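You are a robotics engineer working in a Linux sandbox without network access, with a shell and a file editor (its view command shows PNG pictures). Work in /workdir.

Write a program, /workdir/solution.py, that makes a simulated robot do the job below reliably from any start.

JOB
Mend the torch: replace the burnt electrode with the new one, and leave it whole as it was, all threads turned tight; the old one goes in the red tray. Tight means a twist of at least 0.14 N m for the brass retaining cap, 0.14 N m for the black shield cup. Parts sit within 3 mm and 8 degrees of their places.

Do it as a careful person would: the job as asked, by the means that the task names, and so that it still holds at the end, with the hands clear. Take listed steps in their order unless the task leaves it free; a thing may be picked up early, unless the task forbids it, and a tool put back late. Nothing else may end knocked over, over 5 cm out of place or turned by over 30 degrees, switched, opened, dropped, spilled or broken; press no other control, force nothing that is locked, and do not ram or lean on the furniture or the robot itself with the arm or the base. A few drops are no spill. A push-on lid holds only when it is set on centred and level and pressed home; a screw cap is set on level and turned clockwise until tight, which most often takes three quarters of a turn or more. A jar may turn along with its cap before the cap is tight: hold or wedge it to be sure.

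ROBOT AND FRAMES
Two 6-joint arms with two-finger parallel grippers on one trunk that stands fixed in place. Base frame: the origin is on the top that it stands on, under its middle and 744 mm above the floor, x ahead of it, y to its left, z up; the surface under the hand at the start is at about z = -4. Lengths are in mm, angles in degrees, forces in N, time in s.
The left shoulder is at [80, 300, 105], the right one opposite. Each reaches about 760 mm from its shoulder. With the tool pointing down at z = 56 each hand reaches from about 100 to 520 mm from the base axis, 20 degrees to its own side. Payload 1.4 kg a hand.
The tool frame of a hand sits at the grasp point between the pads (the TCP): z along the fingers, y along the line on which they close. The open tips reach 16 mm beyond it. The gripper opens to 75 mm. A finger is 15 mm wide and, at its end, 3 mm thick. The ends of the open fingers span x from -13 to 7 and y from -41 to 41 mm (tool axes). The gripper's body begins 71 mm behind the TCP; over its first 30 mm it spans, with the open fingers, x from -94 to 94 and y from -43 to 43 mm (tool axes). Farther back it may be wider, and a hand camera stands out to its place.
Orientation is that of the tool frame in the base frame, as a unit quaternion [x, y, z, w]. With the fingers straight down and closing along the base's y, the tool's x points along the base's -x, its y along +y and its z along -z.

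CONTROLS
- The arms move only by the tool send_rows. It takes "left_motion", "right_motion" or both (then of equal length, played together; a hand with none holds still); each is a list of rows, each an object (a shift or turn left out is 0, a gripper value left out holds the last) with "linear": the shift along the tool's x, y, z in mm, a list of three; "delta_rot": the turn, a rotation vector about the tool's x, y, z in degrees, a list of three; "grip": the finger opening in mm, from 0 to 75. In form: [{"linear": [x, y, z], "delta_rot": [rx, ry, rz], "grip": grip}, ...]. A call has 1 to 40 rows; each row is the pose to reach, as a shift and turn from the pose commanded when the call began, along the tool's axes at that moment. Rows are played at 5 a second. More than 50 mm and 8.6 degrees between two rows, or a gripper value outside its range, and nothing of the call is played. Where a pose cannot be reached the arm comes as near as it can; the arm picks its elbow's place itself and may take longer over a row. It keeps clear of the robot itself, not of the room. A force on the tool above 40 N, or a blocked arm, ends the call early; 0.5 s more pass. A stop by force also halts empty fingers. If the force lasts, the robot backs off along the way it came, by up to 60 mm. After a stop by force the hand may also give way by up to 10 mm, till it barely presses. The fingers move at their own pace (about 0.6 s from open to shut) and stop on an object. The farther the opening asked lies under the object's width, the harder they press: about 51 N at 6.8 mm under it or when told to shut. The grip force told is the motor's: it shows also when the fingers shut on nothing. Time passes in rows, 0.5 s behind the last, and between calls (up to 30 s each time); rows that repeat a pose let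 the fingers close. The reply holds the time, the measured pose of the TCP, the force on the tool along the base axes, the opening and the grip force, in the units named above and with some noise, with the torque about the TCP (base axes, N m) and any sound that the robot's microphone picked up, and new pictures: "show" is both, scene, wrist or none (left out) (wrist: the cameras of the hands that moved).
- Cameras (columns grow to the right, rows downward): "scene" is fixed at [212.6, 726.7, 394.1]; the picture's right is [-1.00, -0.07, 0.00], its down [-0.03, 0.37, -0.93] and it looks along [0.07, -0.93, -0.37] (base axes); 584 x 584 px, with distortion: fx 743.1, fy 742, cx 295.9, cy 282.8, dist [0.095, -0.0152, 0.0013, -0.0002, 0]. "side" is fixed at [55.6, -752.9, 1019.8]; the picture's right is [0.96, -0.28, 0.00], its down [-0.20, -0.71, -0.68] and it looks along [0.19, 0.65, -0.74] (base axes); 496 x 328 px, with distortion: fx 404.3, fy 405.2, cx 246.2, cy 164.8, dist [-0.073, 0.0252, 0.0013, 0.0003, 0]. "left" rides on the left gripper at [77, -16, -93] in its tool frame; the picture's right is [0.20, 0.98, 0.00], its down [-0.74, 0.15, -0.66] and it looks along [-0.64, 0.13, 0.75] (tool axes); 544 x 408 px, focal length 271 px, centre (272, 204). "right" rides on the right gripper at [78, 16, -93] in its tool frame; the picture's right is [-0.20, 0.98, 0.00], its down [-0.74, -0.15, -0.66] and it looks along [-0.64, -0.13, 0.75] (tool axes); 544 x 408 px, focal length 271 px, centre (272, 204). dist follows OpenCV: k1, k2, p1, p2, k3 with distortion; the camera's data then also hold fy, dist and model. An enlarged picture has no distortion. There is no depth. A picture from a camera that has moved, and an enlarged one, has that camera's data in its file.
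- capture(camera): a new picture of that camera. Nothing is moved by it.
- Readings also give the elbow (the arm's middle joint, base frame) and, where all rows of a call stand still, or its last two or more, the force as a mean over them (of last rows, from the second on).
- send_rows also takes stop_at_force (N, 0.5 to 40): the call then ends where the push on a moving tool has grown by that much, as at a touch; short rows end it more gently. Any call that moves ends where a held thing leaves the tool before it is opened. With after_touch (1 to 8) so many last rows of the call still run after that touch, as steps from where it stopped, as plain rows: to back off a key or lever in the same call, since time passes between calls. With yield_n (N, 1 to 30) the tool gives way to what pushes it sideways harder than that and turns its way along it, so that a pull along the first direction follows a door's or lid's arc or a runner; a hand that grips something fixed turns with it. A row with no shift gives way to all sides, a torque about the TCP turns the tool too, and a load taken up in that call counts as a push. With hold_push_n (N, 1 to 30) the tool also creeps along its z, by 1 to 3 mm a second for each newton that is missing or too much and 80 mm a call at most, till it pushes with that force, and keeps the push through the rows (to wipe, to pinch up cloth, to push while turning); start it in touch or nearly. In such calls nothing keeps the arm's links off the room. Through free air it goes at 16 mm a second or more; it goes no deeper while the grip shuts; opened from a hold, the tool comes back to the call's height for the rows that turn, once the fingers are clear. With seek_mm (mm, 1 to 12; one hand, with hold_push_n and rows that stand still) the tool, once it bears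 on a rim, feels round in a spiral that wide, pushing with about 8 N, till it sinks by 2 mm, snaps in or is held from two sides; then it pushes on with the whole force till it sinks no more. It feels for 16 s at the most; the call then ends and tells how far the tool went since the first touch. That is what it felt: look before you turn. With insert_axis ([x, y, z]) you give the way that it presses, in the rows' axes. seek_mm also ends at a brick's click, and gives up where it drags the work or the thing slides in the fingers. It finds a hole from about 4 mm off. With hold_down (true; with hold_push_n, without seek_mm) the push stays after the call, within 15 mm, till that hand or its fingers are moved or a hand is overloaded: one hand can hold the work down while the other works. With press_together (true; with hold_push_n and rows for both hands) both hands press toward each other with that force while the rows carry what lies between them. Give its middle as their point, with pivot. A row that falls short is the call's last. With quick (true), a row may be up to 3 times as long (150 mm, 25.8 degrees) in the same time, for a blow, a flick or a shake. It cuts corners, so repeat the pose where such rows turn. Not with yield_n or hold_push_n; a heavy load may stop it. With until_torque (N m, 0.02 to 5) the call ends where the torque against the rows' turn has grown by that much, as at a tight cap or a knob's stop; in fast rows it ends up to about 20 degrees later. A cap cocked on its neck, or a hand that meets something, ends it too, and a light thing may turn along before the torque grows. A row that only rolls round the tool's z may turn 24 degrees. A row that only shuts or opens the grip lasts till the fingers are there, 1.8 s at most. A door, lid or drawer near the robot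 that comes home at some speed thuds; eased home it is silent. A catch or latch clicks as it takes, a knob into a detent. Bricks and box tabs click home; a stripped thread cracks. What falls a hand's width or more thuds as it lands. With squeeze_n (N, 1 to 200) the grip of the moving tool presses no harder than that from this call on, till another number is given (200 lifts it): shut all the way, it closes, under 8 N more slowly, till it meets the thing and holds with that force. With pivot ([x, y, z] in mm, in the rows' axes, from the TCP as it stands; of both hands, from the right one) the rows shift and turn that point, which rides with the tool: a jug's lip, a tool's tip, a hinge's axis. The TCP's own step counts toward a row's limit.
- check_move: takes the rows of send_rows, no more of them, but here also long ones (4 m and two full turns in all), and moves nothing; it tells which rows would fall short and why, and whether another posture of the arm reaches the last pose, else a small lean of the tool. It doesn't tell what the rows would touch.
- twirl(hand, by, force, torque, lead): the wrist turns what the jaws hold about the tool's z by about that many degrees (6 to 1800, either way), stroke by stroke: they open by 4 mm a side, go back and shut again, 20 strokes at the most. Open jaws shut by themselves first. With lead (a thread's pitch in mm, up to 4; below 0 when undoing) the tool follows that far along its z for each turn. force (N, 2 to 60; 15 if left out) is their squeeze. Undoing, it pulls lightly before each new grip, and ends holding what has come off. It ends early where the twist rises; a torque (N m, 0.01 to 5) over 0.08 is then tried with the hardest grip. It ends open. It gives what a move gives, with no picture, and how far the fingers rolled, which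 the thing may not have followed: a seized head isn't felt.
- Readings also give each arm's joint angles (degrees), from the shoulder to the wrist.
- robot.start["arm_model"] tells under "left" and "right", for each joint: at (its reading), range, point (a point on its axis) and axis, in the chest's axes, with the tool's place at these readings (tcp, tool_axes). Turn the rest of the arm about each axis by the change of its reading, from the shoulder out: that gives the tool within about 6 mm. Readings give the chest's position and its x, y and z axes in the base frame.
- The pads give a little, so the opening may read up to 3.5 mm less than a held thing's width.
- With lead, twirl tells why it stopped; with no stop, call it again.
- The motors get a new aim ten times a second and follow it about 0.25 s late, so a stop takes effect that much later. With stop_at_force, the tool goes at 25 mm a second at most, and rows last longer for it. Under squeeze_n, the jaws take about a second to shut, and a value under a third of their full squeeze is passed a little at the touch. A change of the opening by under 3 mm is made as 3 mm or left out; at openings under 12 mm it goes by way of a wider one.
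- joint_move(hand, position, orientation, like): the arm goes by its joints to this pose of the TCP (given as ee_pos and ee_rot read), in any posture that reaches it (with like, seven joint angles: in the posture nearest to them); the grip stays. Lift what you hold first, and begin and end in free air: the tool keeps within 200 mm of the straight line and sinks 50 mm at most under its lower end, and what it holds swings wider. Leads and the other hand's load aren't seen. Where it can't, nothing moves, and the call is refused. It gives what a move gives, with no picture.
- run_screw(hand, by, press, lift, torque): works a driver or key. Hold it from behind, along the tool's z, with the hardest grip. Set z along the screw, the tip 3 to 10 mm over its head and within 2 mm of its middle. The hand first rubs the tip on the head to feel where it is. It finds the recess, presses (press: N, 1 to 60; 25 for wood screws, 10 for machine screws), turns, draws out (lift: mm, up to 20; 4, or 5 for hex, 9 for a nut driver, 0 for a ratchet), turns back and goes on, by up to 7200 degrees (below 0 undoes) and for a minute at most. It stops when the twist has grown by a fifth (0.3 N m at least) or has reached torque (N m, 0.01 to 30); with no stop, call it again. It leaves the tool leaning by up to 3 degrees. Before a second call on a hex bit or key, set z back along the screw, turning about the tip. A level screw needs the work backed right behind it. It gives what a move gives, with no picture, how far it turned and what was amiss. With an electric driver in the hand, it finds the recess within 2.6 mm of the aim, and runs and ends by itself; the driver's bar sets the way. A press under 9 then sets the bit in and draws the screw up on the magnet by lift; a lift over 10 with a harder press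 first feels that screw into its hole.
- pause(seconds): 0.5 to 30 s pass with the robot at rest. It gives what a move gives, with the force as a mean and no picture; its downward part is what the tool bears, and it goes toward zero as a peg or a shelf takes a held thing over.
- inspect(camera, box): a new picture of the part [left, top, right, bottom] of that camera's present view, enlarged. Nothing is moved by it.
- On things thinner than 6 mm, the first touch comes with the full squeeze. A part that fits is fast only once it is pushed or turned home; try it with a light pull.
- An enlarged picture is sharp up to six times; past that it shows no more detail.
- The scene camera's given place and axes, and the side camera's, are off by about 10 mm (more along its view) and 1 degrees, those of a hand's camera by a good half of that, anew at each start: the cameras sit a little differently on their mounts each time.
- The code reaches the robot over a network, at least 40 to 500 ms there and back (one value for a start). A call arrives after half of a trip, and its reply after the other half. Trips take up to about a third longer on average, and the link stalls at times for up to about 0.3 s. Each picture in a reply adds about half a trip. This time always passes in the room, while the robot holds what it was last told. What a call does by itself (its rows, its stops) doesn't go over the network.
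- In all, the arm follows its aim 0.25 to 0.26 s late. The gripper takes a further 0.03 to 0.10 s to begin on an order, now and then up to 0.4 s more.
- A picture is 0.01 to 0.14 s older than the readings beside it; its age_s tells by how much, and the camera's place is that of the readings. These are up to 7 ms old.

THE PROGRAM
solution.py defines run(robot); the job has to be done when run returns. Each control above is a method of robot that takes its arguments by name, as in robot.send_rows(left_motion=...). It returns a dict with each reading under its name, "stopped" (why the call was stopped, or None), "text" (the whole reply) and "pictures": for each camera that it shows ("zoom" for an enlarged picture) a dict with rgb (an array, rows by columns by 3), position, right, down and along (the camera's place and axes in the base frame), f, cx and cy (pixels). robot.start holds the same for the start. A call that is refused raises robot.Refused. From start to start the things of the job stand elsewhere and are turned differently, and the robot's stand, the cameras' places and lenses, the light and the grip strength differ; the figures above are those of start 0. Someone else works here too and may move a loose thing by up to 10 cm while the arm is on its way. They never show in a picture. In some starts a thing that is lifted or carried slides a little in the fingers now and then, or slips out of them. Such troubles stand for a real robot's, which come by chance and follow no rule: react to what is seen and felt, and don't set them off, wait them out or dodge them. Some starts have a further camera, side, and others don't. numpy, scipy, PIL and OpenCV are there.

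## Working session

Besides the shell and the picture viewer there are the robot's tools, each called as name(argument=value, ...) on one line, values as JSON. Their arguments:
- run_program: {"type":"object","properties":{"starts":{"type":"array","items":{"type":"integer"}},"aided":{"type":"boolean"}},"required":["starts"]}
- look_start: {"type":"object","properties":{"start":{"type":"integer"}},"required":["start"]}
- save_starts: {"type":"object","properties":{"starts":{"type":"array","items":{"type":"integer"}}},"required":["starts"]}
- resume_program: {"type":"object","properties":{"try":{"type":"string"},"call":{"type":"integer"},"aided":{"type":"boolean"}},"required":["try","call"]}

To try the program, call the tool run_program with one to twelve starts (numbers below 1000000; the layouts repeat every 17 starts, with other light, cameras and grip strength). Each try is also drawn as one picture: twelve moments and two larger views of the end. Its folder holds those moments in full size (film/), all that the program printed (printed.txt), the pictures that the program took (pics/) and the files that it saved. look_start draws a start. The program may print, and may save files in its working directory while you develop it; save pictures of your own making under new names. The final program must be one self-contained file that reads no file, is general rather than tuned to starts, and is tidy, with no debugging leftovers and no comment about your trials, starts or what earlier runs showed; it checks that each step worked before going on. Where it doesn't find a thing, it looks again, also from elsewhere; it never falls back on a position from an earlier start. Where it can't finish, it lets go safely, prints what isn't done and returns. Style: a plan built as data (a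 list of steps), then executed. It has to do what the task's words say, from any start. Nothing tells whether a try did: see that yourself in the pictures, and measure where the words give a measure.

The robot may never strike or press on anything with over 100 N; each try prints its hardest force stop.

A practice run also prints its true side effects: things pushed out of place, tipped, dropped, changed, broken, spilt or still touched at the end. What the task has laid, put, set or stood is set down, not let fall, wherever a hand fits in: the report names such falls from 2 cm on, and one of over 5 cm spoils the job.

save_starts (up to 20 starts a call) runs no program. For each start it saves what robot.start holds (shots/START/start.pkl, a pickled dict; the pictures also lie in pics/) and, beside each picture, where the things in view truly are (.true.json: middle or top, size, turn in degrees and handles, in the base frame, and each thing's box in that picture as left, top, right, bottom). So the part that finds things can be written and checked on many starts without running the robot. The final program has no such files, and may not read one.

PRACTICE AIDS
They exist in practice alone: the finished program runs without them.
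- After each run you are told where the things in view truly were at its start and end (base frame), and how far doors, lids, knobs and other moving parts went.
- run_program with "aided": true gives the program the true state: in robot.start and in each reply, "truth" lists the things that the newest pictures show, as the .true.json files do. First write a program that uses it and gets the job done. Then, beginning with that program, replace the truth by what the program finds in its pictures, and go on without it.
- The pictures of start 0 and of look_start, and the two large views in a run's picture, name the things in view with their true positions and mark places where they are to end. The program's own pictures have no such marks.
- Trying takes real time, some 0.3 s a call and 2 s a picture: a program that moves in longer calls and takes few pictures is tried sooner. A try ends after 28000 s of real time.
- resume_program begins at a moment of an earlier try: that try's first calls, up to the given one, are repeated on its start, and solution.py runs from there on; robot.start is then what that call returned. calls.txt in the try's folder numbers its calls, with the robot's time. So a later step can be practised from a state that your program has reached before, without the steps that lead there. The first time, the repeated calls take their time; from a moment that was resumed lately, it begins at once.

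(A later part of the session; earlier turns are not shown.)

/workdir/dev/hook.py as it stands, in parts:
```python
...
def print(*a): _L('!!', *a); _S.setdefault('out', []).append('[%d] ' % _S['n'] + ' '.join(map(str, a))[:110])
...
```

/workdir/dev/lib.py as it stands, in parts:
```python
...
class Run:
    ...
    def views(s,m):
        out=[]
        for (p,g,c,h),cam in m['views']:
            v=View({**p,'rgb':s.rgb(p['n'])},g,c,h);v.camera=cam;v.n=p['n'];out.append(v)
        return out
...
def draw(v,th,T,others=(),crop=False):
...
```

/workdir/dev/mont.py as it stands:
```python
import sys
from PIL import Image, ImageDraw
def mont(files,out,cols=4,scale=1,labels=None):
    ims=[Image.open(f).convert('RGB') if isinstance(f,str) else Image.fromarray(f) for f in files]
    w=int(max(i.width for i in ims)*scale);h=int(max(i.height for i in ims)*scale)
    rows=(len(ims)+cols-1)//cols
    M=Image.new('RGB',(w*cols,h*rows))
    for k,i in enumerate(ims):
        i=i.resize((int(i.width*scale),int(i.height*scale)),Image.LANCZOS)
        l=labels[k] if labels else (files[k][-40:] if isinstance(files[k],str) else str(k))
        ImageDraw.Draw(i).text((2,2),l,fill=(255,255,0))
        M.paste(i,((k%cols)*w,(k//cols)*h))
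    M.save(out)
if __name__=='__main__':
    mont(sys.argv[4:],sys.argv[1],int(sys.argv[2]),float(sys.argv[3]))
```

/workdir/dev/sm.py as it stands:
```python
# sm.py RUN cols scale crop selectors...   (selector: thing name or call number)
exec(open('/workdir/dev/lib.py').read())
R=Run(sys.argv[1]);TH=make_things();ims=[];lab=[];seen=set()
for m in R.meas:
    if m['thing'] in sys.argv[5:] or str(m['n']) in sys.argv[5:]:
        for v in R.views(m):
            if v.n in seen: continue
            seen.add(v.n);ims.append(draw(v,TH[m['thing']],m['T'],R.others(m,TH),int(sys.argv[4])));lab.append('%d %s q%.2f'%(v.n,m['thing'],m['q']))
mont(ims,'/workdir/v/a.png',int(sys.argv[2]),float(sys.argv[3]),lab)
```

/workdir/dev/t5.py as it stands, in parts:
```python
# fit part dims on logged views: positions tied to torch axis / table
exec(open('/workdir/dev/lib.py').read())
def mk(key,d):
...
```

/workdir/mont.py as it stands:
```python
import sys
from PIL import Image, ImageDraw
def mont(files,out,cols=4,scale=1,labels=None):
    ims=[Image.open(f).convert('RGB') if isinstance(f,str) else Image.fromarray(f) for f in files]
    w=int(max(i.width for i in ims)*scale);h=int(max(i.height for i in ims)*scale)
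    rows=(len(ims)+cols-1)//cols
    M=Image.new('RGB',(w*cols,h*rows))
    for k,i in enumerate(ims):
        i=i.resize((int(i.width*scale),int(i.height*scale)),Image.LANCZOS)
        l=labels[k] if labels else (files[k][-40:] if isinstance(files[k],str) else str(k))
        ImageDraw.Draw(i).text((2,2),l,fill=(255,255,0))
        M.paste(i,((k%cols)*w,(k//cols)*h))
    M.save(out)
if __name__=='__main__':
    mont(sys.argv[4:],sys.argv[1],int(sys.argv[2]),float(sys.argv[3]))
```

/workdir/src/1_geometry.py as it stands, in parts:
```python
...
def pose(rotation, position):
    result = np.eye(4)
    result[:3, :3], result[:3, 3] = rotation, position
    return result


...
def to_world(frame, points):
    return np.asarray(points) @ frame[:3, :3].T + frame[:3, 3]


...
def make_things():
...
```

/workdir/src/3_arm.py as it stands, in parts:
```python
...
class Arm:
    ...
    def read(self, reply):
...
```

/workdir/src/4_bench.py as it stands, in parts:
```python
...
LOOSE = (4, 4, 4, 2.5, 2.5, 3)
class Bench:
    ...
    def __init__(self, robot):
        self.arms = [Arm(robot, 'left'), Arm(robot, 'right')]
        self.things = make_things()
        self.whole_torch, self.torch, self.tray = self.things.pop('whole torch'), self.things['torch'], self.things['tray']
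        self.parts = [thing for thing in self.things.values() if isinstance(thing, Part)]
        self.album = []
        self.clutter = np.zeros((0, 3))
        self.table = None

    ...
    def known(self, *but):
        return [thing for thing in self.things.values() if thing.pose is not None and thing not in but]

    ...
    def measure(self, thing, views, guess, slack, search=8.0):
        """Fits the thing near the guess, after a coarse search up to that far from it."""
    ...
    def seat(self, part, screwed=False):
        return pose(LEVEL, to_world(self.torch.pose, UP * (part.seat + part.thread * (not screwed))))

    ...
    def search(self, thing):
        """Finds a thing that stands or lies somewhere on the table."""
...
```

```bash
cd /workdir; for s in 4 1; do echo == $s; sed -n '/STEP take the swirl ring off \/ set/,/STEP put the burnt/p;/STEP put the swirl ring on/,/STEP put the nozzle/p' runs/013_start$s/log.txt | cut -c1-200; done
```

```text
== 4
[260 557s] STEP take the swirl ring off / set_aside cpu 26
[260 557s]   grasp swirl ring cost 3.33 right q [ 53.9   8.5 100.9  46.6  89.2  -1.7] z [ 0.2  0.3 -0.9]
[263 562s]   measure swirl ring [262, 263] q 0.99 at [-0.1 -0.1 92.1] lean 1.85 d [ 1.8 -0.4  0.3 -0.1 -0.1  0.1] TRUE@263 [ 0.  0. 92.] tilt 0
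[266 567s]   move 3 calls, miss [ 0.2  0.1 -0.1  0.4 -0.5 -0.7]
[267 570s]   shut right swirl ring 20.00 F [-0.8  0.3  0.5]
[269 576s]   carried to [ 60.  -88.2   0. ] q [ 34.7   6.4 105.5  48.8  79.7 -31.8]
[270 576s]   bare True [ 60.  -88.2   0. ]
[271 576s]   measure swirl ring [271] q 0.46 at [ 59.7 -92.3  81.8] lean 1.51 d [-1.5 -0.8 -0.  -0.6 -1.8 -0.2] TRUE@271 [ 62. -91.  81.] tilt 2
[278 586s]   lower -> -0.03 F [-1.1 -2.3  5.1] side [-0.2  1.4]
[281 590s]   measure swirl ring [281] q 0.72 at [ 61.  -87.2   7.4] lean 0.16 d [0.  0.  0.7 1.8 0.2 0.1] TRUE@281 [ 61.9 -87.    8. ] tilt 0
[281 590s] STEP put the burnt electrode in the tray / locate cpu 27
[330 671s] STEP put the swirl ring on / locate cpu 29
[330 671s] STEP put the swirl ring on / mount cpu 29
[330 671s]   grasp swirl ring cost 4.40 right q [ 34.8  10.2 118.9  29.9  79.  -31.7] z [ 0.1  0.3 -0.9]
[332 675s]   measure swirl ring [332] q 0.70 at [ 60.7 -87.5   7. ] lean 0.11 d [ 0.   0.1  1.1 -0.4 -0.2 -0.4] TRUE@332 [ 61.9 -87.    8. ] tilt 0
[334 678s]   measure swirl ring [334] q 0.37 at [ 61.7 -87.4   6.5] lean 0.10 d [-0.  -0.   0.4  1.   0.1 -0.5] TRUE@334 [ 61.9 -87.    8. ] tilt 0
[334 678s]   !! While trying to put the swirl ring on: the swirl ring is not where it was
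[336 682s] STEP put the swirl ring on / locate cpu 30
[342 692s]   examine swirl ring [ 61.5 -85.7  10.5] True [ 61.9 -87.3   6.2] lean 0.53 TRUE@342 [ 61.9 -87.    8. ] tilt 0
[342 692s] STEP put the swirl ring on / mount cpu 31
[342 692s]   grasp swirl ring cost 4.51 right q [ 34.7  10.3 118.7  30.   79.  -31.7] z [ 0.1  0.3 -0.9]
[344 695s]   measure swirl ring [344] q 0.69 at [ 61.3 -87.4   6.6] lean 0.57 d [ 0.   0.  -0.6 -0.6 -0.1  0.4] TRUE@344 [ 61.9 -87.    8. ] tilt 0
[346 698s]   measure swirl ring [346] q 0.38 at [ 62.1 -85.7   5.8] lean 0.55 d [-0.1 -0.   1.1  0.8  1.7 -0.7] TRUE@346 [ 61.9 -87.    8. ] tilt 0
[346 698s]   !! While trying to put the swirl ring on: the swirl ring is not where it was
[348 702s] STEP put the swirl ring on / locate cpu 31
[355 716s]   examine swirl ring [-22.2  33.8  10.2] False TRUE@355 [ 61.9 -87.    8. ] tilt 0
[360 729s]   examine swirl ring [ 62.8 -87.1  10.2] False TRUE@360 [ 61.9 -87.    8. ] tilt 0
[364 737s]   examine swirl ring [ 56.6 -88.8  10.5] True [ 62.  -87.    5.9] lean 1.10 TRUE@364 [ 61.9 -87.    8. ] tilt 0
[364 737s] STEP put the swirl ring on / mount cpu 34
[364 737s]   grasp swirl ring cost 4.56 right q [ 34.7  10.4 118.7  30.   79.  -31.7] z [ 0.1  0.3 -0.9]
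[366 740s]   measure swirl ring [366] q 0.43 at [ 61.4 -86.7   6. ] lean 1.18 d [ 0.   0.1  0.2 -0.6  0.3  0.1] TRUE@366 [ 61.9 -87.    8. ] tilt 0
[366 740s]   !! While trying to put the swirl ring on: the swirl ring is not where it was
[369 747s]   !! Not done: put the swirl ring on; put the nozzle on; screw the retaining cap on; screw the shield cup on; see that the burnt electrode is in the tray
== 1
[266 650s] STEP take the swirl ring off / set_aside cpu 25
[266 650s]   grasp swirl ring cost 3.67 right q [43.6 14.6 93.1 49.8 91.5 -4. ] z [ 0.2  0.3 -0.9]
[269 654s]   measure swirl ring [268, 269] q 0.84 at [-0.6  0.  92. ] lean 0.65 d [ 0.4 -0.5 -0.2 -0.6  0.   0. ] TRUE@269 [-0.1  1.  92. ] tilt 0
[271 660s]   move 2 calls, miss [-0.  -0.   0.1 -0.  -0.1  0.4]
[272 663s]   shut right swirl ring 19.80 F [ 1.1  0.5 -0.9]
[274 670s]   carried to [-124.2 -114.1    0. ] q [ 45.1 -19.6 127.8  53.7  81.5 -35. ]
[275 670s]   bare True [-124.2 -114.1    0. ]
[276 670s]   measure swirl ring [276] q 0.64 at [-124.4 -114.1   79.2] lean 1.17 d [-0.7  0.6  0.  -0.2  0.2 -3.4] TRUE@276 [-124.8 -114.    80. ] tilt 1
[284 685s]   lower -> -1.94 F [-0.1 -0.8  8.6] side [-1.1  0.2]
[287 690s]   measure swirl ring [287] q 0.47 at [-125.2 -112.3    5.3] lean 0.31 d [-0.   0.  -0.2 -0.   1.7  0.9] TRUE@287 [-125.7 -114.1    8. ] tilt 0
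[287 690s] STEP put the burnt electrode in the tray / locate cpu 26
[338 786s] STEP put the swirl ring on / locate cpu 29
[338 786s] STEP put the swirl ring on / mount cpu 29
[338 786s]   grasp swirl ring cost 4.28 right q [ 45.5 -15.7 142.8  34.   80.8 -35.2] z [ 0.   0.3 -0.9]
[340 791s]   measure swirl ring [340] q 0.73 at [-124.8 -112.7    5.8] lean 0.30 d [ 0.  -0.   0.   0.3 -0.3  0.5] TRUE@340 [-125.7 -114.1    8. ] tilt 0
[342 794s]   measure swirl ring [342] q 0.33 at [-125.5 -112.9    6. ] lean 0.29 d [ 0.  -0.  -0.1 -0.6 -0.3  0.2] TRUE@342 [-125.7 -114.1    8. ] tilt 0
[342 794s]   !! While trying to put the swirl ring on: the swirl ring is not where it was
[344 800s] STEP put the swirl ring on / locate cpu 29
[350 811s]   examine swirl ring [-126.  -113.5    8. ] True [-125.1 -113.3    6.2] lean 1.53 TRUE@350 [-125.7 -114.1    8. ] tilt 0
[350 811s] STEP put the swirl ring on / mount cpu 30
[350 811s]   grasp swirl ring cost 4.38 right q [ 45.3 -15.9 142.9  34.1  80.8 -35.2] z [ 0.   0.3 -0.9]
[352 815s]   measure swirl ring [352] q 0.67 at [-125.4 -112.7    6.2] lean 1.40 d [-0.  -0.2 -0.6 -0.3  0.7  0. ] TRUE@352 [-125.7 -114.1    8. ] tilt 0
[354 818s]   measure swirl ring [354] q 0.44 at [-124.8 -113.6    6. ] lean 1.35 d [-0.  -0.  -0.7  0.6 -0.9 -0.2] TRUE@354 [-125.7 -114.1    8. ] tilt 0
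[354 818s]   !! While trying to put the swirl ring on: the swirl ring is not where it was
[356 824s] STEP put the swirl ring on / locate cpu 31
[362 835s]   examine swirl ring [-126.  -113.2    8. ] True [-125.5 -113.4    6.7] lean 0.27 TRUE@362 [-125.7 -114.1    8. ] tilt 0
[362 835s] STEP put the swirl ring on / mount cpu 32
[362 835s]   grasp swirl ring cost 4.46 right q [ 45.4 -16.  143.   34.1  80.8 -35.2] z [ 0.   0.3 -0.9]
[364 839s]   measure swirl ring [364] q 0.66 at [-125.4 -112.9    6.2] lean 0.30 d [ 0.   0.1 -0.6  0.1  0.4 -0.6] TRUE@364 [-125.7 -114.1    8. ] tilt 0
[366 842s]   measure swirl ring [366] q 0.46 at [-125.  -113.5    6. ] lean 0.30 d [-0.  -0.  -0.2  0.4 -0.5 -0.2] TRUE@366 [-125.7 -114.1    8. ] tilt 0
[366 842s]   measure swirl ring [364, 366] q 0.58 at [-125.2 -112.7    5.7] lean 0.23 d [-0.1 -0.1 -0.1 -0.2  0.7 -0.3] TRUE@366 [-125.7 -114.1    8. ] tilt 0
[369 848s]   move 3 calls, miss [ 0.  -0.1  0.1 -0.3 -0.6  0.2]
[370 851s]   shut right swirl ring 19.80 F [ 0.2 -0.4  0.2]
[372 858s]   carried to [ 0.  0. 84.] q [43.4 14.8 81.6 60.8 91.4 -4.7]
[375 860s]   measure swirl ring [374, 375] q 0.68 at [ -2.1   0.  133.7] lean 2.87 d [-2.7 -0.3 -0.6 -1.5 -0.1  1.7] TRUE@375 [ -1.1   0.9 134. ] tilt 0
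[378 866s]   move 3 calls, miss [-0.  -0.1 -0.1 -0.7  0.1 -0.2]
[379 868s]   move 1 calls, miss [ 0.  -0.2 -0.1 -0.2  0.   0.6]
[390 887s]   lower -> -0.24 F [-1.5 -2.1  2.7] side [ 0.1 -0.1]
[392 887s]   measure swirl ring [391, 392] q 0.72 at [ 0.3  0.3 92.6] lean 1.04 d [-1.1 -0.3 -0.1  0.1  0.4  0.8] TRUE@392 [-0.1  1.  92. ] tilt 3
[396 893s]   measure swirl ring [395, 396] q 0.86 at [ 0.  -0.3 91.9] lean 1.04 d [-0.4 -1.   1.1  0.3 -0.5  1.5] TRUE@396 [ 0.  0. 92.] tilt 0
[396 893s] STEP put the nozzle on / locate cpu 33
```

```bash
cd /workdir && for s in 0 1 2 4 5 6; do echo == $s; grep -E " cal |wrench|bare False|ROBOT|False" runs/013_start$s/log.txt | cut -c1-330; done; python3 dev/sm.py 13_4 5 1 1 ring
```

```text
== 0
[65 91s]   cal 10 rms*10 [5.5 2.2 1.3 4.9 9.2 5.3] err [ 0.6 -0.8 -1.1 35.8 -2.2 -3.8  0.1 -0.9  0.4  4.4  0.3  0.9 -0.  -0.1  0.  -0.1 -0.1 -0.   0.2 -0.4  0.1  6.1 -3.2 -5.1] tips [0.3 0.2 0.2 0.3 0.2 0.2 0.2 0.2 0.1 0.2]
[82 125s]   cal 8 rms*10 [0.7 1.2 1.  6.3 4.9 2.9] err [-0.3  0.  -1.7 27.6  0.7 -4.4 -0.2 -2.4  0.7  5.8 -1.4 -0.6 -0.  -0.2  0.  -0.1 -0.  -0.  -0.3  0.3  0.4  6.5  1.7  0.1] tips [0.1 0.1 0.2 0.3 0.2 0.1 0.2 0.4 0.1 0.  0.2 0.3 0.2 0.4]
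[469 891s]      ROBOT stopped in row 15 (left hand): the torque grew by the amount asked; the commanded pose is now the measured one ['stopped in row 15 (left hand): the torque grew by the amount asked; the commanded pose is now the measured one']
[469 891s]   stroke False roll -12.27 z 99.42 F [ 2.9 -2.2  3.1] M -0.15 w 33.10
[491 921s]   wrench True [0.0, -0.04, 0.0, 0.02, 0.13, 0.26, 0.21, 0.25, 0.21, 0.12, 0.22, 0.2, 0.2, 0.18, 0.17, 0.21, 0.28, 0.25, 0.38, 0.44]
[568 1100s]      ROBOT stopped in row 12 (left hand): the torque grew by the amount asked; the commanded pose is now the measured one ['stopped in row 12 (left hand): the torque grew by the amount asked; the commanded pose is now the measured one']
[568 1100s]   stroke False roll -27.31 z 96.00 F [ 1.4 -0.4  0.6] M -0.17 w 46.80
[588 1127s]   wrench True [0.02, -0.06, 0.08, 0.15, 0.19, 0.26, 0.17, 0.21, 0.22, 0.26, 0.21, 0.22, 0.28, 0.19, 0.24, 0.22, 0.28, 0.33]
== 1
[61 112s]   cal 8 rms*10 [1.3 1.2 1.  5.8 3.3 2. ] err [  0.6  -0.8   3.9 -25.5 -31.3  -2.3  -0.5  -2.4   1.2   2.1   0.2  -2.4   0.   -0.2   0.1  -0.1   0.   -0.    0.7  -0.4   0.    4.7   1.4  -6.1] tips [0.2 0.2 0.3 0.3 0.3 0.2 0.6 0.2 0.1 0.1 0.3]
[82 160s]   cal 10 rms*10 [1.  0.9 0.9 4.8 3.8 3.3] err [ -0.7  -0.7   3.2  21.4 -27.4   0.5   0.4  -1.6   1.1   2.1  -2.6   3.8  -0.   -0.2   0.1  -0.3  -0.1  -0.    0.1  -0.2   0.6  -1.4  -1.5   7.9] tips [0.2 0.1 0.2 0.2 0.3 0.1 0.  0.2 0.1 0.  0.2 0.4 0.2]
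[87 175s]   examine red tray [-17.7 150.3  12. ] False TRUE@87 [-15.8 149.2  12. ] tilt 0
[497 1143s]      ROBOT stopped in row 12 (right hand): the torque grew by the amount asked; the commanded pose is now the measured one ['stopped in row 12 (right hand): the torque grew by the amount asked; the commanded pose is now the measured one']
[497 1143s]   stroke False roll -28.89 z 99.45 F [1.  2.5 3.6] M -0.13 w 34.00
[516 1176s]   wrench True [-0.02, -0.02, 0.15, 0.21, 0.17, 0.24, 0.13, 0.22, 0.2, 0.24, 0.28, 0.29, 0.27, 0.19, 0.23, 0.32, 0.35]
[601 1400s]      ROBOT stopped in row 11 (right hand): the torque grew by the amount asked; the commanded pose is now the measured one ['stopped in row 11 (right hand): the torque grew by the amount asked; the commanded pose is now the measured one']
[601 1400s]   stroke False roll -30.92 z 96.01 F [1.4 2.4 2.4] M -0.20 w 47.20
[622 1435s]   wrench True [0.02, -0.01, 0.01, -0.1, 0.09, 0.22, 0.23, 0.2, 0.24, 0.13, 0.16, 0.24, 0.13, 0.13, 0.23, 0.17, 0.15, 0.2, 0.42]
== 2
[65 112s]   cal 10 rms*10 [1.3 0.8 1.1 5.  2.7 2.5] err [  0.4  -0.8   0.9  23.9 -18.8   1.2  -0.1  -1.6   1.2   3.3  -1.9  -0.9   0.   -0.2   0.   -0.2  -0.1  -0.    0.3   0.3  -0.    4.8  -3.    0.6] tips [0.1 0.2 0.3 0.2 0.2 0.2 0.2 0.1 0.2 0.2 0.1]
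[82 151s]   cal 8 rms*10 [1.  1.2 0.8 4.9 3.5 3.4] err [ -1.   -0.7   0.3 -10.5 -21.    5.6   0.   -0.1  -0.1  -5.5  -0.5  -1.2   0.   -0.    0.1  -0.    0.   -0.    0.2  -0.3  -0.3   5.4   4.  -10.7] tips [ 0.3  0.   0.2 12.4  0.1  0.3]
[456 1006s]      ROBOT stopped in row 13 (right hand): the torque grew by the amount asked; the commanded pose is now the measured one ['stopped in row 13 (right hand): the torque grew by the amount asked; the commanded pose is now the measured one']
[456 1006s]   stroke False roll -20.09 z 99.54 F [0.8 1.9 0.6] M -0.14 w 33.10
[487 1055s]   wrench True [-0.02, 0.01, 0.13, 0.18, 0.18, 0.2, 0.16, 0.14, 0.25, 0.15, 0.3, 0.23, 0.24, 0.2, 0.29, 0.22, 0.19, 0.19, 0.21, 0.18, 0.12, 0.08, 0.07, 0.17, 0.18, 0.24, 0.32, 0.4, 0.51]
[592 1301s]      ROBOT stopped in row 12 (right hand): the torque grew by the amount asked; the commanded pose is now the measured one ['stopped in row 12 (right hand): the torque grew by the amount asked; the commanded pose is now the measured one']
[592 1301s]   stroke False roll -29.11 z 96.61 F [0.  1.1 2.4] M -0.15 w 46.80
[613 1335s]   wrench True [0.02, 0.0, 0.14, 0.24, 0.16, 0.18, 0.1, 0.21, 0.17, 0.22, 0.28, 0.26, 0.28, 0.21, 0.27, 0.16, 0.25, 0.34, 0.51]
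== 4
[63 95s]   cal 9 rms*10 [1.1 1.1 0.7 3.7 3.7 3.8] err [  0.7  -0.5   1.5  -0.7  15.3   2.   -0.2  -1.3   0.5   1.3  -0.7  -1.4  -0.   -0.1   0.   -0.1  -0.1  -0.   -0.8   0.1  -0.5   0.4  -4.7 -10. ] tips [0.3 0.3 0.2 0.1 0.3 0.2 0.2 0.4 0.3 0.1 0.3]
[84 136s]   cal 10 rms*10 [0.8 0.9 1.3 4.9 4.1 3.4] err [-0.  -0.7  1.6 24.8 17.   3.   0.2 -0.7  0.6  3.5  0.2  1.6  0.  -0.1  0.  -0.2 -0.1 -0.   0.2 -0.4 -0.5 -2.9 -6.6 16. ] tips [0.5 0.2 0.4 0.3 0.1 0.1 0.2]
[355 716s]   examine swirl ring [-22.2  33.8  10.2] False TRUE@355 [ 61.9 -87.    8. ] tilt 0
[360 729s]   examine swirl ring [ 62.8 -87.1  10.2] False TRUE@360 [ 61.9 -87.    8. ] tilt 0
== 5
[65 100s]   cal 10 rms*10 [2.4 0.6 1.5 4.2 3.  2.4] err [ 0.5 -0.6 -0.9 -0.2 11.1 -0.6  0.1 -1.   0.2 -0.5  1.6  1.   0.  -0.1  0.1 -0.2 -0.1 -0.  -0.2 -0.2  0.1 -2.7  0.6  4.7] tips [0.3 0.2 0.2 0.3 0.2]
[84 138s]   cal 9 rms*10 [0.8 0.5 1.1 3.5 5.1 2.4] err [-0.2 -1.4 -0.3  2.9 13.2  0.5 -0.   0.1 -0.1  1.2  0.2 -1.  -0.  -0.1 -0.1 -0.1 -0.2 -0.  -0.3 -0.2  0.9  1.4  8.1  7.2] tips [ 0.2  0.1  0.2 27.5  0.2  6.2  0.2  0.3  0.1  0.1  0.2]
[463 950s]      ROBOT stopped in row 13 (left hand): the torque grew by the amount asked; the commanded pose is now the measured one ['stopped in row 13 (left hand): the torque grew by the amount asked; the commanded pose is now the measured one']
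[463 950s]   stroke False roll -22.59 z 98.90 F [ 0.4 -1.4 -0.5] M -0.09 w 33.10
[485 981s]   wrench True [0.01, -0.11, 0.05, 0.08, 0.11, -0.01, -0.01, 0.01, 0.12, 0.19, 0.15, 0.22, 0.15, 0.21, 0.21, 0.23, 0.15, 0.23, 0.24, 0.25]
[565 1176s]      ROBOT stopped in row 13 (left hand): the torque grew by the amount asked; the commanded pose is now the measured one ['stopped in row 13 (left hand): the torque grew by the amount asked; the commanded pose is now the measured one']
[565 1176s]   stroke False roll -23.06 z 95.56 F [ 1.  -2.3  1.8] M -0.17 w 46.00
[585 1204s]   wrench True [-0.01, -0.1, 0.11, 0.13, 0.17, 0.2, 0.16, 0.19, 0.18, 0.2, 0.26, 0.2, 0.17, 0.22, 0.27, 0.22, 0.27, 0.26]
== 6
[65 97s]   cal 10 rms*10 [0.9 0.7 1.  4.9 2.3 1.9] err [  0.5  -1.2   1.2  -6.4 -10.3   3.4  -0.2  -0.2   0.8   0.3   0.   -1.7  -0.   -0.1   0.1  -0.2  -0.1  -0.    0.4  -0.7  -0.5   2.2   5.3  -6.4] tips [0.1 0.2 0.4 0.2 0.2 0.2 0.2 0.1 0.2 0.2]
[86 138s]   cal 10 rms*10 [0.7 0.6 1.3 3.7 4.5 2.8] err [-0.2 -0.8  0.9 11.9 -3.9  5.1  0.1 -0.7  1.2  0.3 -0.7 -4.   0.  -0.1  0.  -0.2 -0.2 -0.   0.2  0.1 -0.2  1.2  1.  -1.5] tips [0.2 0.2 0.3 0.2 0.2 0.2 0.1]
[474 949s]      ROBOT stopped in row 12 (right hand): the torque grew by the amount asked; the commanded pose is now the measured one ['stopped in row 12 (right hand): the torque grew by the amount asked; the commanded pose is now the measured one']
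[474 949s]   stroke False roll -26.62 z 98.95 F [-0.3  2.9  1.2] M -0.18 w 33.90
[492 974s]   wrench True [0.01, 0.01, 0.17, 0.21, 0.2, 0.26, 0.18, 0.27, 0.26, 0.19, 0.22, 0.26, 0.24, 0.21, 0.42, 0.48]
[714 1353s]      ROBOT stopped in row 12 (right hand): the torque grew by the amount asked; the commanded pose is now the measured one ['stopped in row 12 (right hand): the torque grew by the amount asked; the commanded pose is now the measured one']
[714 1353s]   stroke False roll -25.00 z 96.30 F [ 0.3  0.3 -0.1] M -0.15 w 47.10
[731 1376s]   wrench True [0.01, -0.07, 0.22, 0.26, 0.18, 0.22, 0.21, 0.21, 0.2, 0.16, 0.21, 0.24, 0.22, 0.25, 0.33]
```

View /workdir/v/a.png

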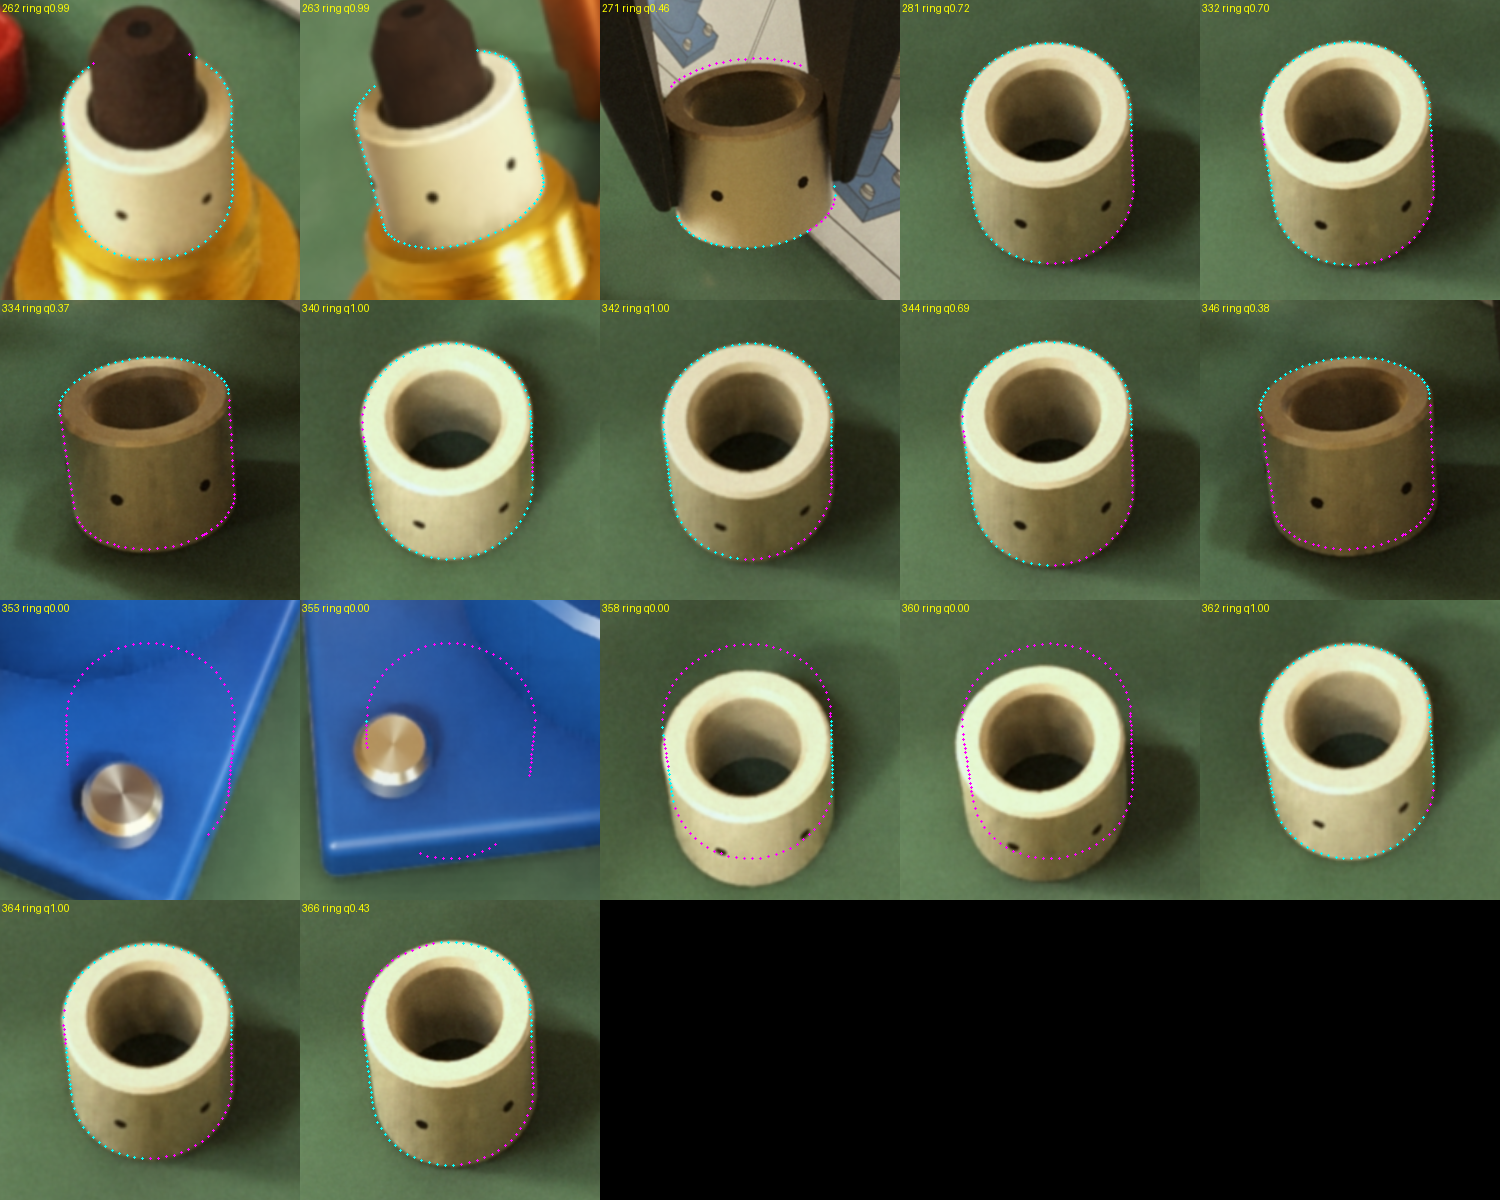

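```bash
cd /workdir && sed -n '/STEP screw the shield cup on \/ mount/,/STEP screw the shield cup on \/ tighten/p' runs/013_start6/log.txt | cut -c1-180 | grep -v " move "; sed -n '/STEP calibrate the left/,/STEP calibrate the right/p' runs/013_start0/log.txt | cut -c1-150
cat > dev/reg.py <<'E'
# reg.py RUN... : re-run logged measures with the present code; compare with truth; negatives too
exec(open('/workdir/dev/lib.py').read())
import re,collections
exec(os.environ.get('X',''))
S=collections.defaultdict(list);bad=[];ims=[];lab=[]
class B(Bench):
    def __init__(s): s.things=make_things();s.whole_torch=s.things.pop('whole torch');s.torch=s.things['torch'];s.tray=s.things['tray']
b=B();order=['new','ring','nozzle','cap','cup']
for name in sys.argv[1:]:
    R=Run(name);lines=[l for l in open(R.dir+'/log.txt') if re.search(r'\]\s+(measure|examine) ',l)];t0=R.D['poses']['torch'][:3,3]
    for m,l in zip(R.meas,lines):
        if m['guess'] is None or m['thing']=='whole torch': continue
        for k,t in b.things.items(): t.pose=m['others'].get(k)
        th=b.things[m['thing']];vs=R.views(m);f=b.measure(th,vs,m['guess'],m['slack'])
        g=re.search(r'TRUE@(\d+) \[([^\]]*)\]',l);e=np.full(3,np.nan)
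        if g and int(g[1])>=m['n']-1: e=to_world(f.pose,th.middle)-t0-np.array(g[2].split(),float)
        w=m['views'][0][0][0]['opening'];held=m['thing']!='tray' and w<th.width+3;tor=norm(m['guess'][:2,3]-t0[:2])<20
        kind=('held' if held else 'free')+('T' if tor else '')
        S[m['thing'],kind].append((f.quality,*e))
        if f.quality<float(os.environ.get('Q',.55)) or norm(e)>(2.5 if tor else 4): bad.append('%s %d %s %s q%.2f %s'%(name,m['n'],m['thing'],kind,f.quality,e));ims+=[draw(v,th,f.pose,b.known(th,b.tray),1) for v in vs];lab+=['%s %d %.2f'%(name,v.n,f.quality) for v in vs]
        if not held and m['thing']!='tray':
            if tor:
                k=m['thing'] if m['thing']!='burnt' else 'new'
                if k=='cup': continue
                th.pose=f.pose;o=b.things[order[order.index(k)+1]];f=b.measure(o,vs,b.seat(o),LOOSE);miss=f.pose[:3,3]-b.seat(o)[:3,3]
                S['~'+order[order.index(k)+1],'absentT'].append((f.quality,*miss))
for k in sorted(S):
    a=np.array(S[k]);print('%-8s %-7s n%3d q min/10%%/med/max'%(*k,len(a)),np.percentile(a[:,0],[0,10,50,100]),'mean',np.nanmean(a[:,1:],0).round(1),'sd',np.nanstd(a[:,1:],0).round(1))
print('\n'.join(bad[:40]))
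if ims: mont(ims[:20],'/workdir/v/a.png',5,1,lab[:20])
E
time python3 dev/reg.py 13_0 13_1 13_2 13_4 13_5 13_6
```

```text
[497 981s] STEP screw the shield cup on / mount cpu 36
[497 981s]   grasp shield cup cost 0.25 right q [ 47.5   6.3 119.8  32.8  90.    3.9] z [ 0.2  0.3 -0.9]
[499 984s]   measure shield cup [499] q 0.82 at [101.5 -33.7  33.7] lean 0.19 d [-0.  -0.  -5.7 -0.3  0.2 -0.1] TRUE@499 [100.9 -33.3  34. ] tilt 0
[501 987s]   measure shield cup [501] q 0.88 at [100.6 -33.8  33.6] lean 0.45 d [-0.3  0.1 -3.4 -1.  -0.1 -0.1] TRUE@501 [100.9 -33.3  34. ] tilt 0
[501 987s]   measure shield cup [499, 501] q 0.80 at [101.7 -33.3  32.8] lean 0.62 d [-0.1  0.2  0.8  1.1  0.5 -0.7] TRUE@501 [100.9 -33.3  34. ] tilt 0
[505 994s]   shut right shield cup 45.60 F [-0.5 -2.2 -0.1]
[507 1000s]   carried to [ 0.   0.  66.7] q [66.4 -3.3 96.3 65.2 89.6  3.3]
[510 1002s]   measure shield cup [509, 510] q 0.80 at [ -0.8  -1.4 171.2] lean 0.55 d [-0.3 -0.1  0.1 -0.8 -1.3  1.3] TRUE@510 [ -0.9  -2.  172. ] tilt 0
[531 1033s]   lower -> 2.81 F [ 0.9 -0.9  4.1] side [0.8 0.3]
[533 1033s]   measure shield cup [532, 533] q 0.68 at [  1.3   0.7 104.3] lean 0.23 d [ 0.2 -0.   0.9  0.6  0.4  0.9] TRUE@533 [  1.   0. 104.] tilt 1
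[537 1039s]   measure shield cup [536, 537] q 0.75 at [  0.8   0.7 171. ] lean 0.09 d [ 0.1 -0.1  0.  -0.3  0.2 -0.3] TRUE@537 [  1.   0. 172.] tilt 1
[559 1072s]   lower -> 1.82 F [-1.5 -2.4  2.4] side [0.5 2.1]
[561 1072s]   measure shield cup [560, 561] q 0.73 at [  1.3   2.6 103.5] lean 2.28 d [-2.1  1.   1.   0.8  0.5  1.1] TRUE@561 [  0.9   2.  104. ] tilt 2
[565 1078s]   measure shield cup [564, 565] q 0.79 at [  0.4   0.6 170.6] lean 2.40 d [-2.1  0.8 -0.1  0.1  0.   0.2] TRUE@565 [  0.   0. 171.] tilt 2
[587 1110s]   lower -> 2.22 F [-1.3 -2.3  4.1] side [-0.3 -0.9]
[589 1110s]   measure shield cup [588, 589] q 0.74 at [  1.8  -0.4 103.9] lean 0.45 d [-0.   0.3  0.7  0.5  0.5  1.1] TRUE@589 [  1.  -1. 104.] tilt 1
[593 1116s]   measure shield cup [592, 593] q 0.79 at [  1.2  -0.3 170.8] lean 0.23 d [ 0.1 -0.1 -0.1  1.1 -0.2  0.1] TRUE@593 [  1.  -1. 172.] tilt 1
[617 1152s]   lower -> 2.89 F [-0.9 -1.5  0.8] side [0.5 0.2]
[619 1152s]   measure shield cup [618, 619] q 0.77 at [ -1.5   1.1 104.2] lean 0.23 d [-0.2  0.4  0.6 -0.4  0.9  0.7] TRUE@619 [ -2.    0.9 104. ] tilt 1
[623 1157s]   measure shield cup [622, 623] q 0.82 at [ -1.    1.1 170.9] lean 0.19 d [-0.2  0.2 -0.2 -1.5  0.4  0.1] TRUE@623 [ -1.   1. 172.] tilt 0
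[645 1190s]   lower -> 2.90 F [-0.1 -0.5  2.4] side [ 0.4 -1.5]
[647 1190s]   measure shield cup [646, 647] q 0.72 at [  1.6   0.3 104.4] lean 0.08 d [0.1 0.2 1.  1.1 0.4 0.9] TRUE@647 [  1.   0. 104.] tilt 1
[651 1196s]   measure shield cup [650, 651] q 0.80 at [  1.2  -0.4 169.7] lean 0.32 d [-0.1  0.  -0.1  1.5 -0.1 -0.1] TRUE@651 [  1.  -1. 170.] tilt 0
[674 1230s]   lower -> -0.77 F [-1.7 -1.2  2.7] side [0.5 1. ]
[676 1230s]   measure shield cup [675, 676] q 0.74 at [  0.1   0.1 100.7] lean 0.90 d [-1.1  0.6  0.5 -0.5  0.7  0.8] TRUE@676 [  0.   0. 101.] tilt 0
[680 1235s]   measure shield cup [679, 680] q 0.87 at [ -0.3  -0.4 100.5] lean 0.27 d [-0.1 -0.1  1.7 -0.9  0.2  1.2] TRUE@680 [  0.   0. 101.] tilt 0
[680 1235s] STEP screw the shield cup on / tighten cpu 42
[44 47s] STEP calibrate the left arm / calibrate cpu 7
[47 59s]   measure torch [47] q 0.87 at [ -9.8 -11.6  71.8] lean 4.03 d [ -3.2  -2.4   0.4  -9.8 -11.6   6.9] 
[49 64s]   measure torch [49] q 0.85 at [ 0.6 -1.2 65.5] lean 0.76 d [-0.2 -0.7 -0.2  0.6 -1.2  0.6] 
[51 67s]   measure torch [51] q 0.89 at [ 0.4  1.5 63.7] lean 0.51 d [ 0.5  0.1  0.2  0.4  1.5 -1.2] 
[53 70s]   measure torch [53] q 0.89 at [-0.1  0.6 64.7] lean 0.30 d [-0.   0.3  0.1 -0.1  0.6 -0.2] 
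[55 74s]   measure torch [55] q 0.89 at [-0.4  1.  64.1] lean 0.32 d [ 0.2 -0.2  0.2 -0.4  1.  -0.8] 
[57 77s]   measure torch [57] q 0.78 at [-1.5 -1.9 65.6] lean 0.25 d [-0.2  0.2 -0.1 -1.5 -1.9  0.7] 
[59 80s]   measure torch [59] q 0.82 at [-0.1 -0.1 65.5] lean 0.14 d [ 0.1 -0.1  0.2 -0.1 -0.1  0.6] 
[61 84s]   measure torch [61] q 0.78 at [ 0.3 -0.8 65.9] lean 0.24 d [-0.2 -0.1  0.1  0.3 -0.8  1. ] 
[63 87s]   measure torch [63] q 0.79 at [-1.8 -0.2 65. ] lean 0.05 d [-0.1  0.  -0.1 -1.8 -0.2  0.1] 
[65 91s]   measure torch [65] q 0.75 at [ 0.2  1.5 65.9] lean 0.77 d [-0.7 -0.4  0.   0.2  1.5  1. ] 
[65 91s]   cal 10 rms*10 [5.5 2.2 1.3 4.9 9.2 5.3] err [ 0.6 -0.8 -1.1 35.8 -2.2 -3.8  0.1 -0.9  0.4  4.4  0.3  0.9 -0.  -0.1  0.  -0.1 -0.1 -0.   0.2
[65 91s] STEP calibrate the right arm / calibrate cpu 11
burnt    free    n  6 q min/10%/med/max [0.87 0.9  0.96 0.98] mean [ 1.9 -0.3 -0.7] sd [1.1 0.8 0.5]
burnt    freeT   n  6 q min/10%/med/max [0.82 0.9  1.   1.  ] mean [-0.6  0.7  0.5] sd [0.9 0.8 0.7]
burnt    held    n  6 q min/10%/med/max [0.91 0.91 0.96 1.  ] mean [-0.3 -0.6 -0.1] sd [0.9 0.7 1.2]
cap      free    n 21 q min/10%/med/max [0.65 0.85 0.93 1.  ] mean [ 0.8  0.6 -0.4] sd [1.1 0.8 0.7]
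cap      freeT   n 22 q min/10%/med/max [0.87 0.92 0.97 0.99] mean [-0.5 -0.  -0.1] sd [0.2 0.3 0.1]
cap      held    n  6 q min/10%/med/max [0.63 0.71 0.84 1.  ] mean [-0.5  0.6 -0. ] sd [1.7 0.7 0.6]
cap      heldT   n 10 q min/10%/med/max [0.81 0.87 0.91 0.99] mean [-0.5  0.2 -0.2] sd [0.4 0.4 0.3]
cup      free    n 21 q min/10%/med/max [0.55 0.63 0.81 0.88] mean [ 0.   1.  -0.9] sd [0.7 0.8 0.4]
cup      freeT   n 22 q min/10%/med/max [0.74 0.78 0.83 0.87] mean [-0.5 -0.  -0.1] sd [0.2 0.4 0.5]
cup      held    n  6 q min/10%/med/max [0.66 0.69 0.74 0.81] mean [ 0.2  0.8 -0.9] sd [1.  0.8 0.6]
cup      heldT   n 22 q min/10%/med/max [0.59 0.68 0.77 0.83] mean [-0.   0.3 -0.3] sd [0.5 0.4 0.5]
new      free    n 18 q min/10%/med/max [0.77 0.8  0.85 0.98] mean [-0.   0.2 -0.9] sd [0.9 1.1 0.6]
new      freeT   n  6 q min/10%/med/max [0.81 0.83 0.97 0.99] mean [-0.3  0.1 -0. ] sd [0.2 0.5 0.1]
new      heldT   n 12 q min/10%/med/max [0.57 0.64 0.83 0.97] mean [-0.4  0.2  0.3] sd [0.6 0.5 0.4]
nozzle   free    n 21 q min/10%/med/max [0.69 0.76 0.82 0.87] mean [ 0.3  0.8 -0.6] sd [0.9 1.9 1.2]
nozzle   freeT   n 11 q min/10%/med/max [0.85 0.95 0.98 1.  ] mean [-0.6  0.2  0. ] sd [0.4 0.4 0.4]
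nozzle   held    n  6 q min/10%/med/max [0.58 0.62 0.67 0.81] mean [-0.3  0.6 -0.5] sd [1.2 1.5 1. ]
nozzle   heldT   n 10 q min/10%/med/max [0.69 0.7  0.76 0.83] mean [-0.5  0.1 -0.2] sd [0.4 0.3 0.5]
ring     free    n 30 q min/10%/med/max [0.33 0.42 0.7  1.  ] mean [-0.1  0.7 -1.6] sd [0.8 1.2 0.5]
ring     freeT   n 11 q min/10%/med/max [0.78 0.81 0.88 0.99] mean [-0.4  0.2  0.1] sd [0.4 0.5 0.1]
ring     held    n  6 q min/10%/med/max [0.46 0.54 0.65 0.84] mean [-0.5  0.6 -0.7] sd [1.2 1.4 0.8]
ring     heldT   n 10 q min/10%/med/max [0.45 0.66 0.81 0.91] mean [-0.3  0.2  0.1] sd [0.6 0.6 0.5]
tray     free    n  6 q min/10%/med/max [0.85 0.85 0.89 0.99] mean [ 2.9 -0.4 -0.5] sd [1.2 0.9 0.9]
~cap     absentT n 11 q min/10%/med/max [0.   0.   0.   0.16] mean [ 0.9  0.1 -0.6] sd [2.  1.1 1.2]
~cup     absentT n 22 q min/10%/med/max [0.   0.02 0.04 0.07] mean [-1.6 -1.1 -1.6] sd [1.8 3.3 2.5]
~nozzle  absentT n 11 q min/10%/med/max [0.   0.   0.18 0.32] mean [ 2.1  0.5 -3.1] sd [4.7 3.9 4.1]
~ring    absentT n 12 q min/10%/med/max [0.   0.   0.   0.12] mean [-0.3  0.1  0.2] sd [0.8 1.5 0.6]
13_0 293 tray free q0.94 [ 4.66  0.57 -0.5 ]
13_0 347 ring heldT q0.45 [-0.2   0.36 -0.01]
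13_1 266 nozzle free q0.77 [ 2.23  2.93 -2.  ]
13_1 287 ring free q0.47 [ 0.53  1.79 -2.67]
13_1 342 ring free q0.33 [ 0.23  1.18 -2.04]
13_1 354 ring free q0.44 [ 0.93  0.53 -1.99]
13_1 366 ring free q0.46 [ 0.71  0.65 -1.98]
13_2 276 burnt freeT q0.82 [-2.28  2.29  2.05]
13_4 271 ring held q0.46 [-2.29 -1.3   0.8 ]
13_4 334 ring free q0.37 [-0.21 -0.38 -1.48]
13_4 346 ring free q0.38 [ 0.23  1.32 -2.18]
13_4 366 ring free q0.43 [-0.55  0.31 -1.97]
13_5 290 tray free q0.86 [ 4.12 -0.35 -0.9 ]
real	0m33.235s
user	0m31.863s
sys	0m1.604s
```

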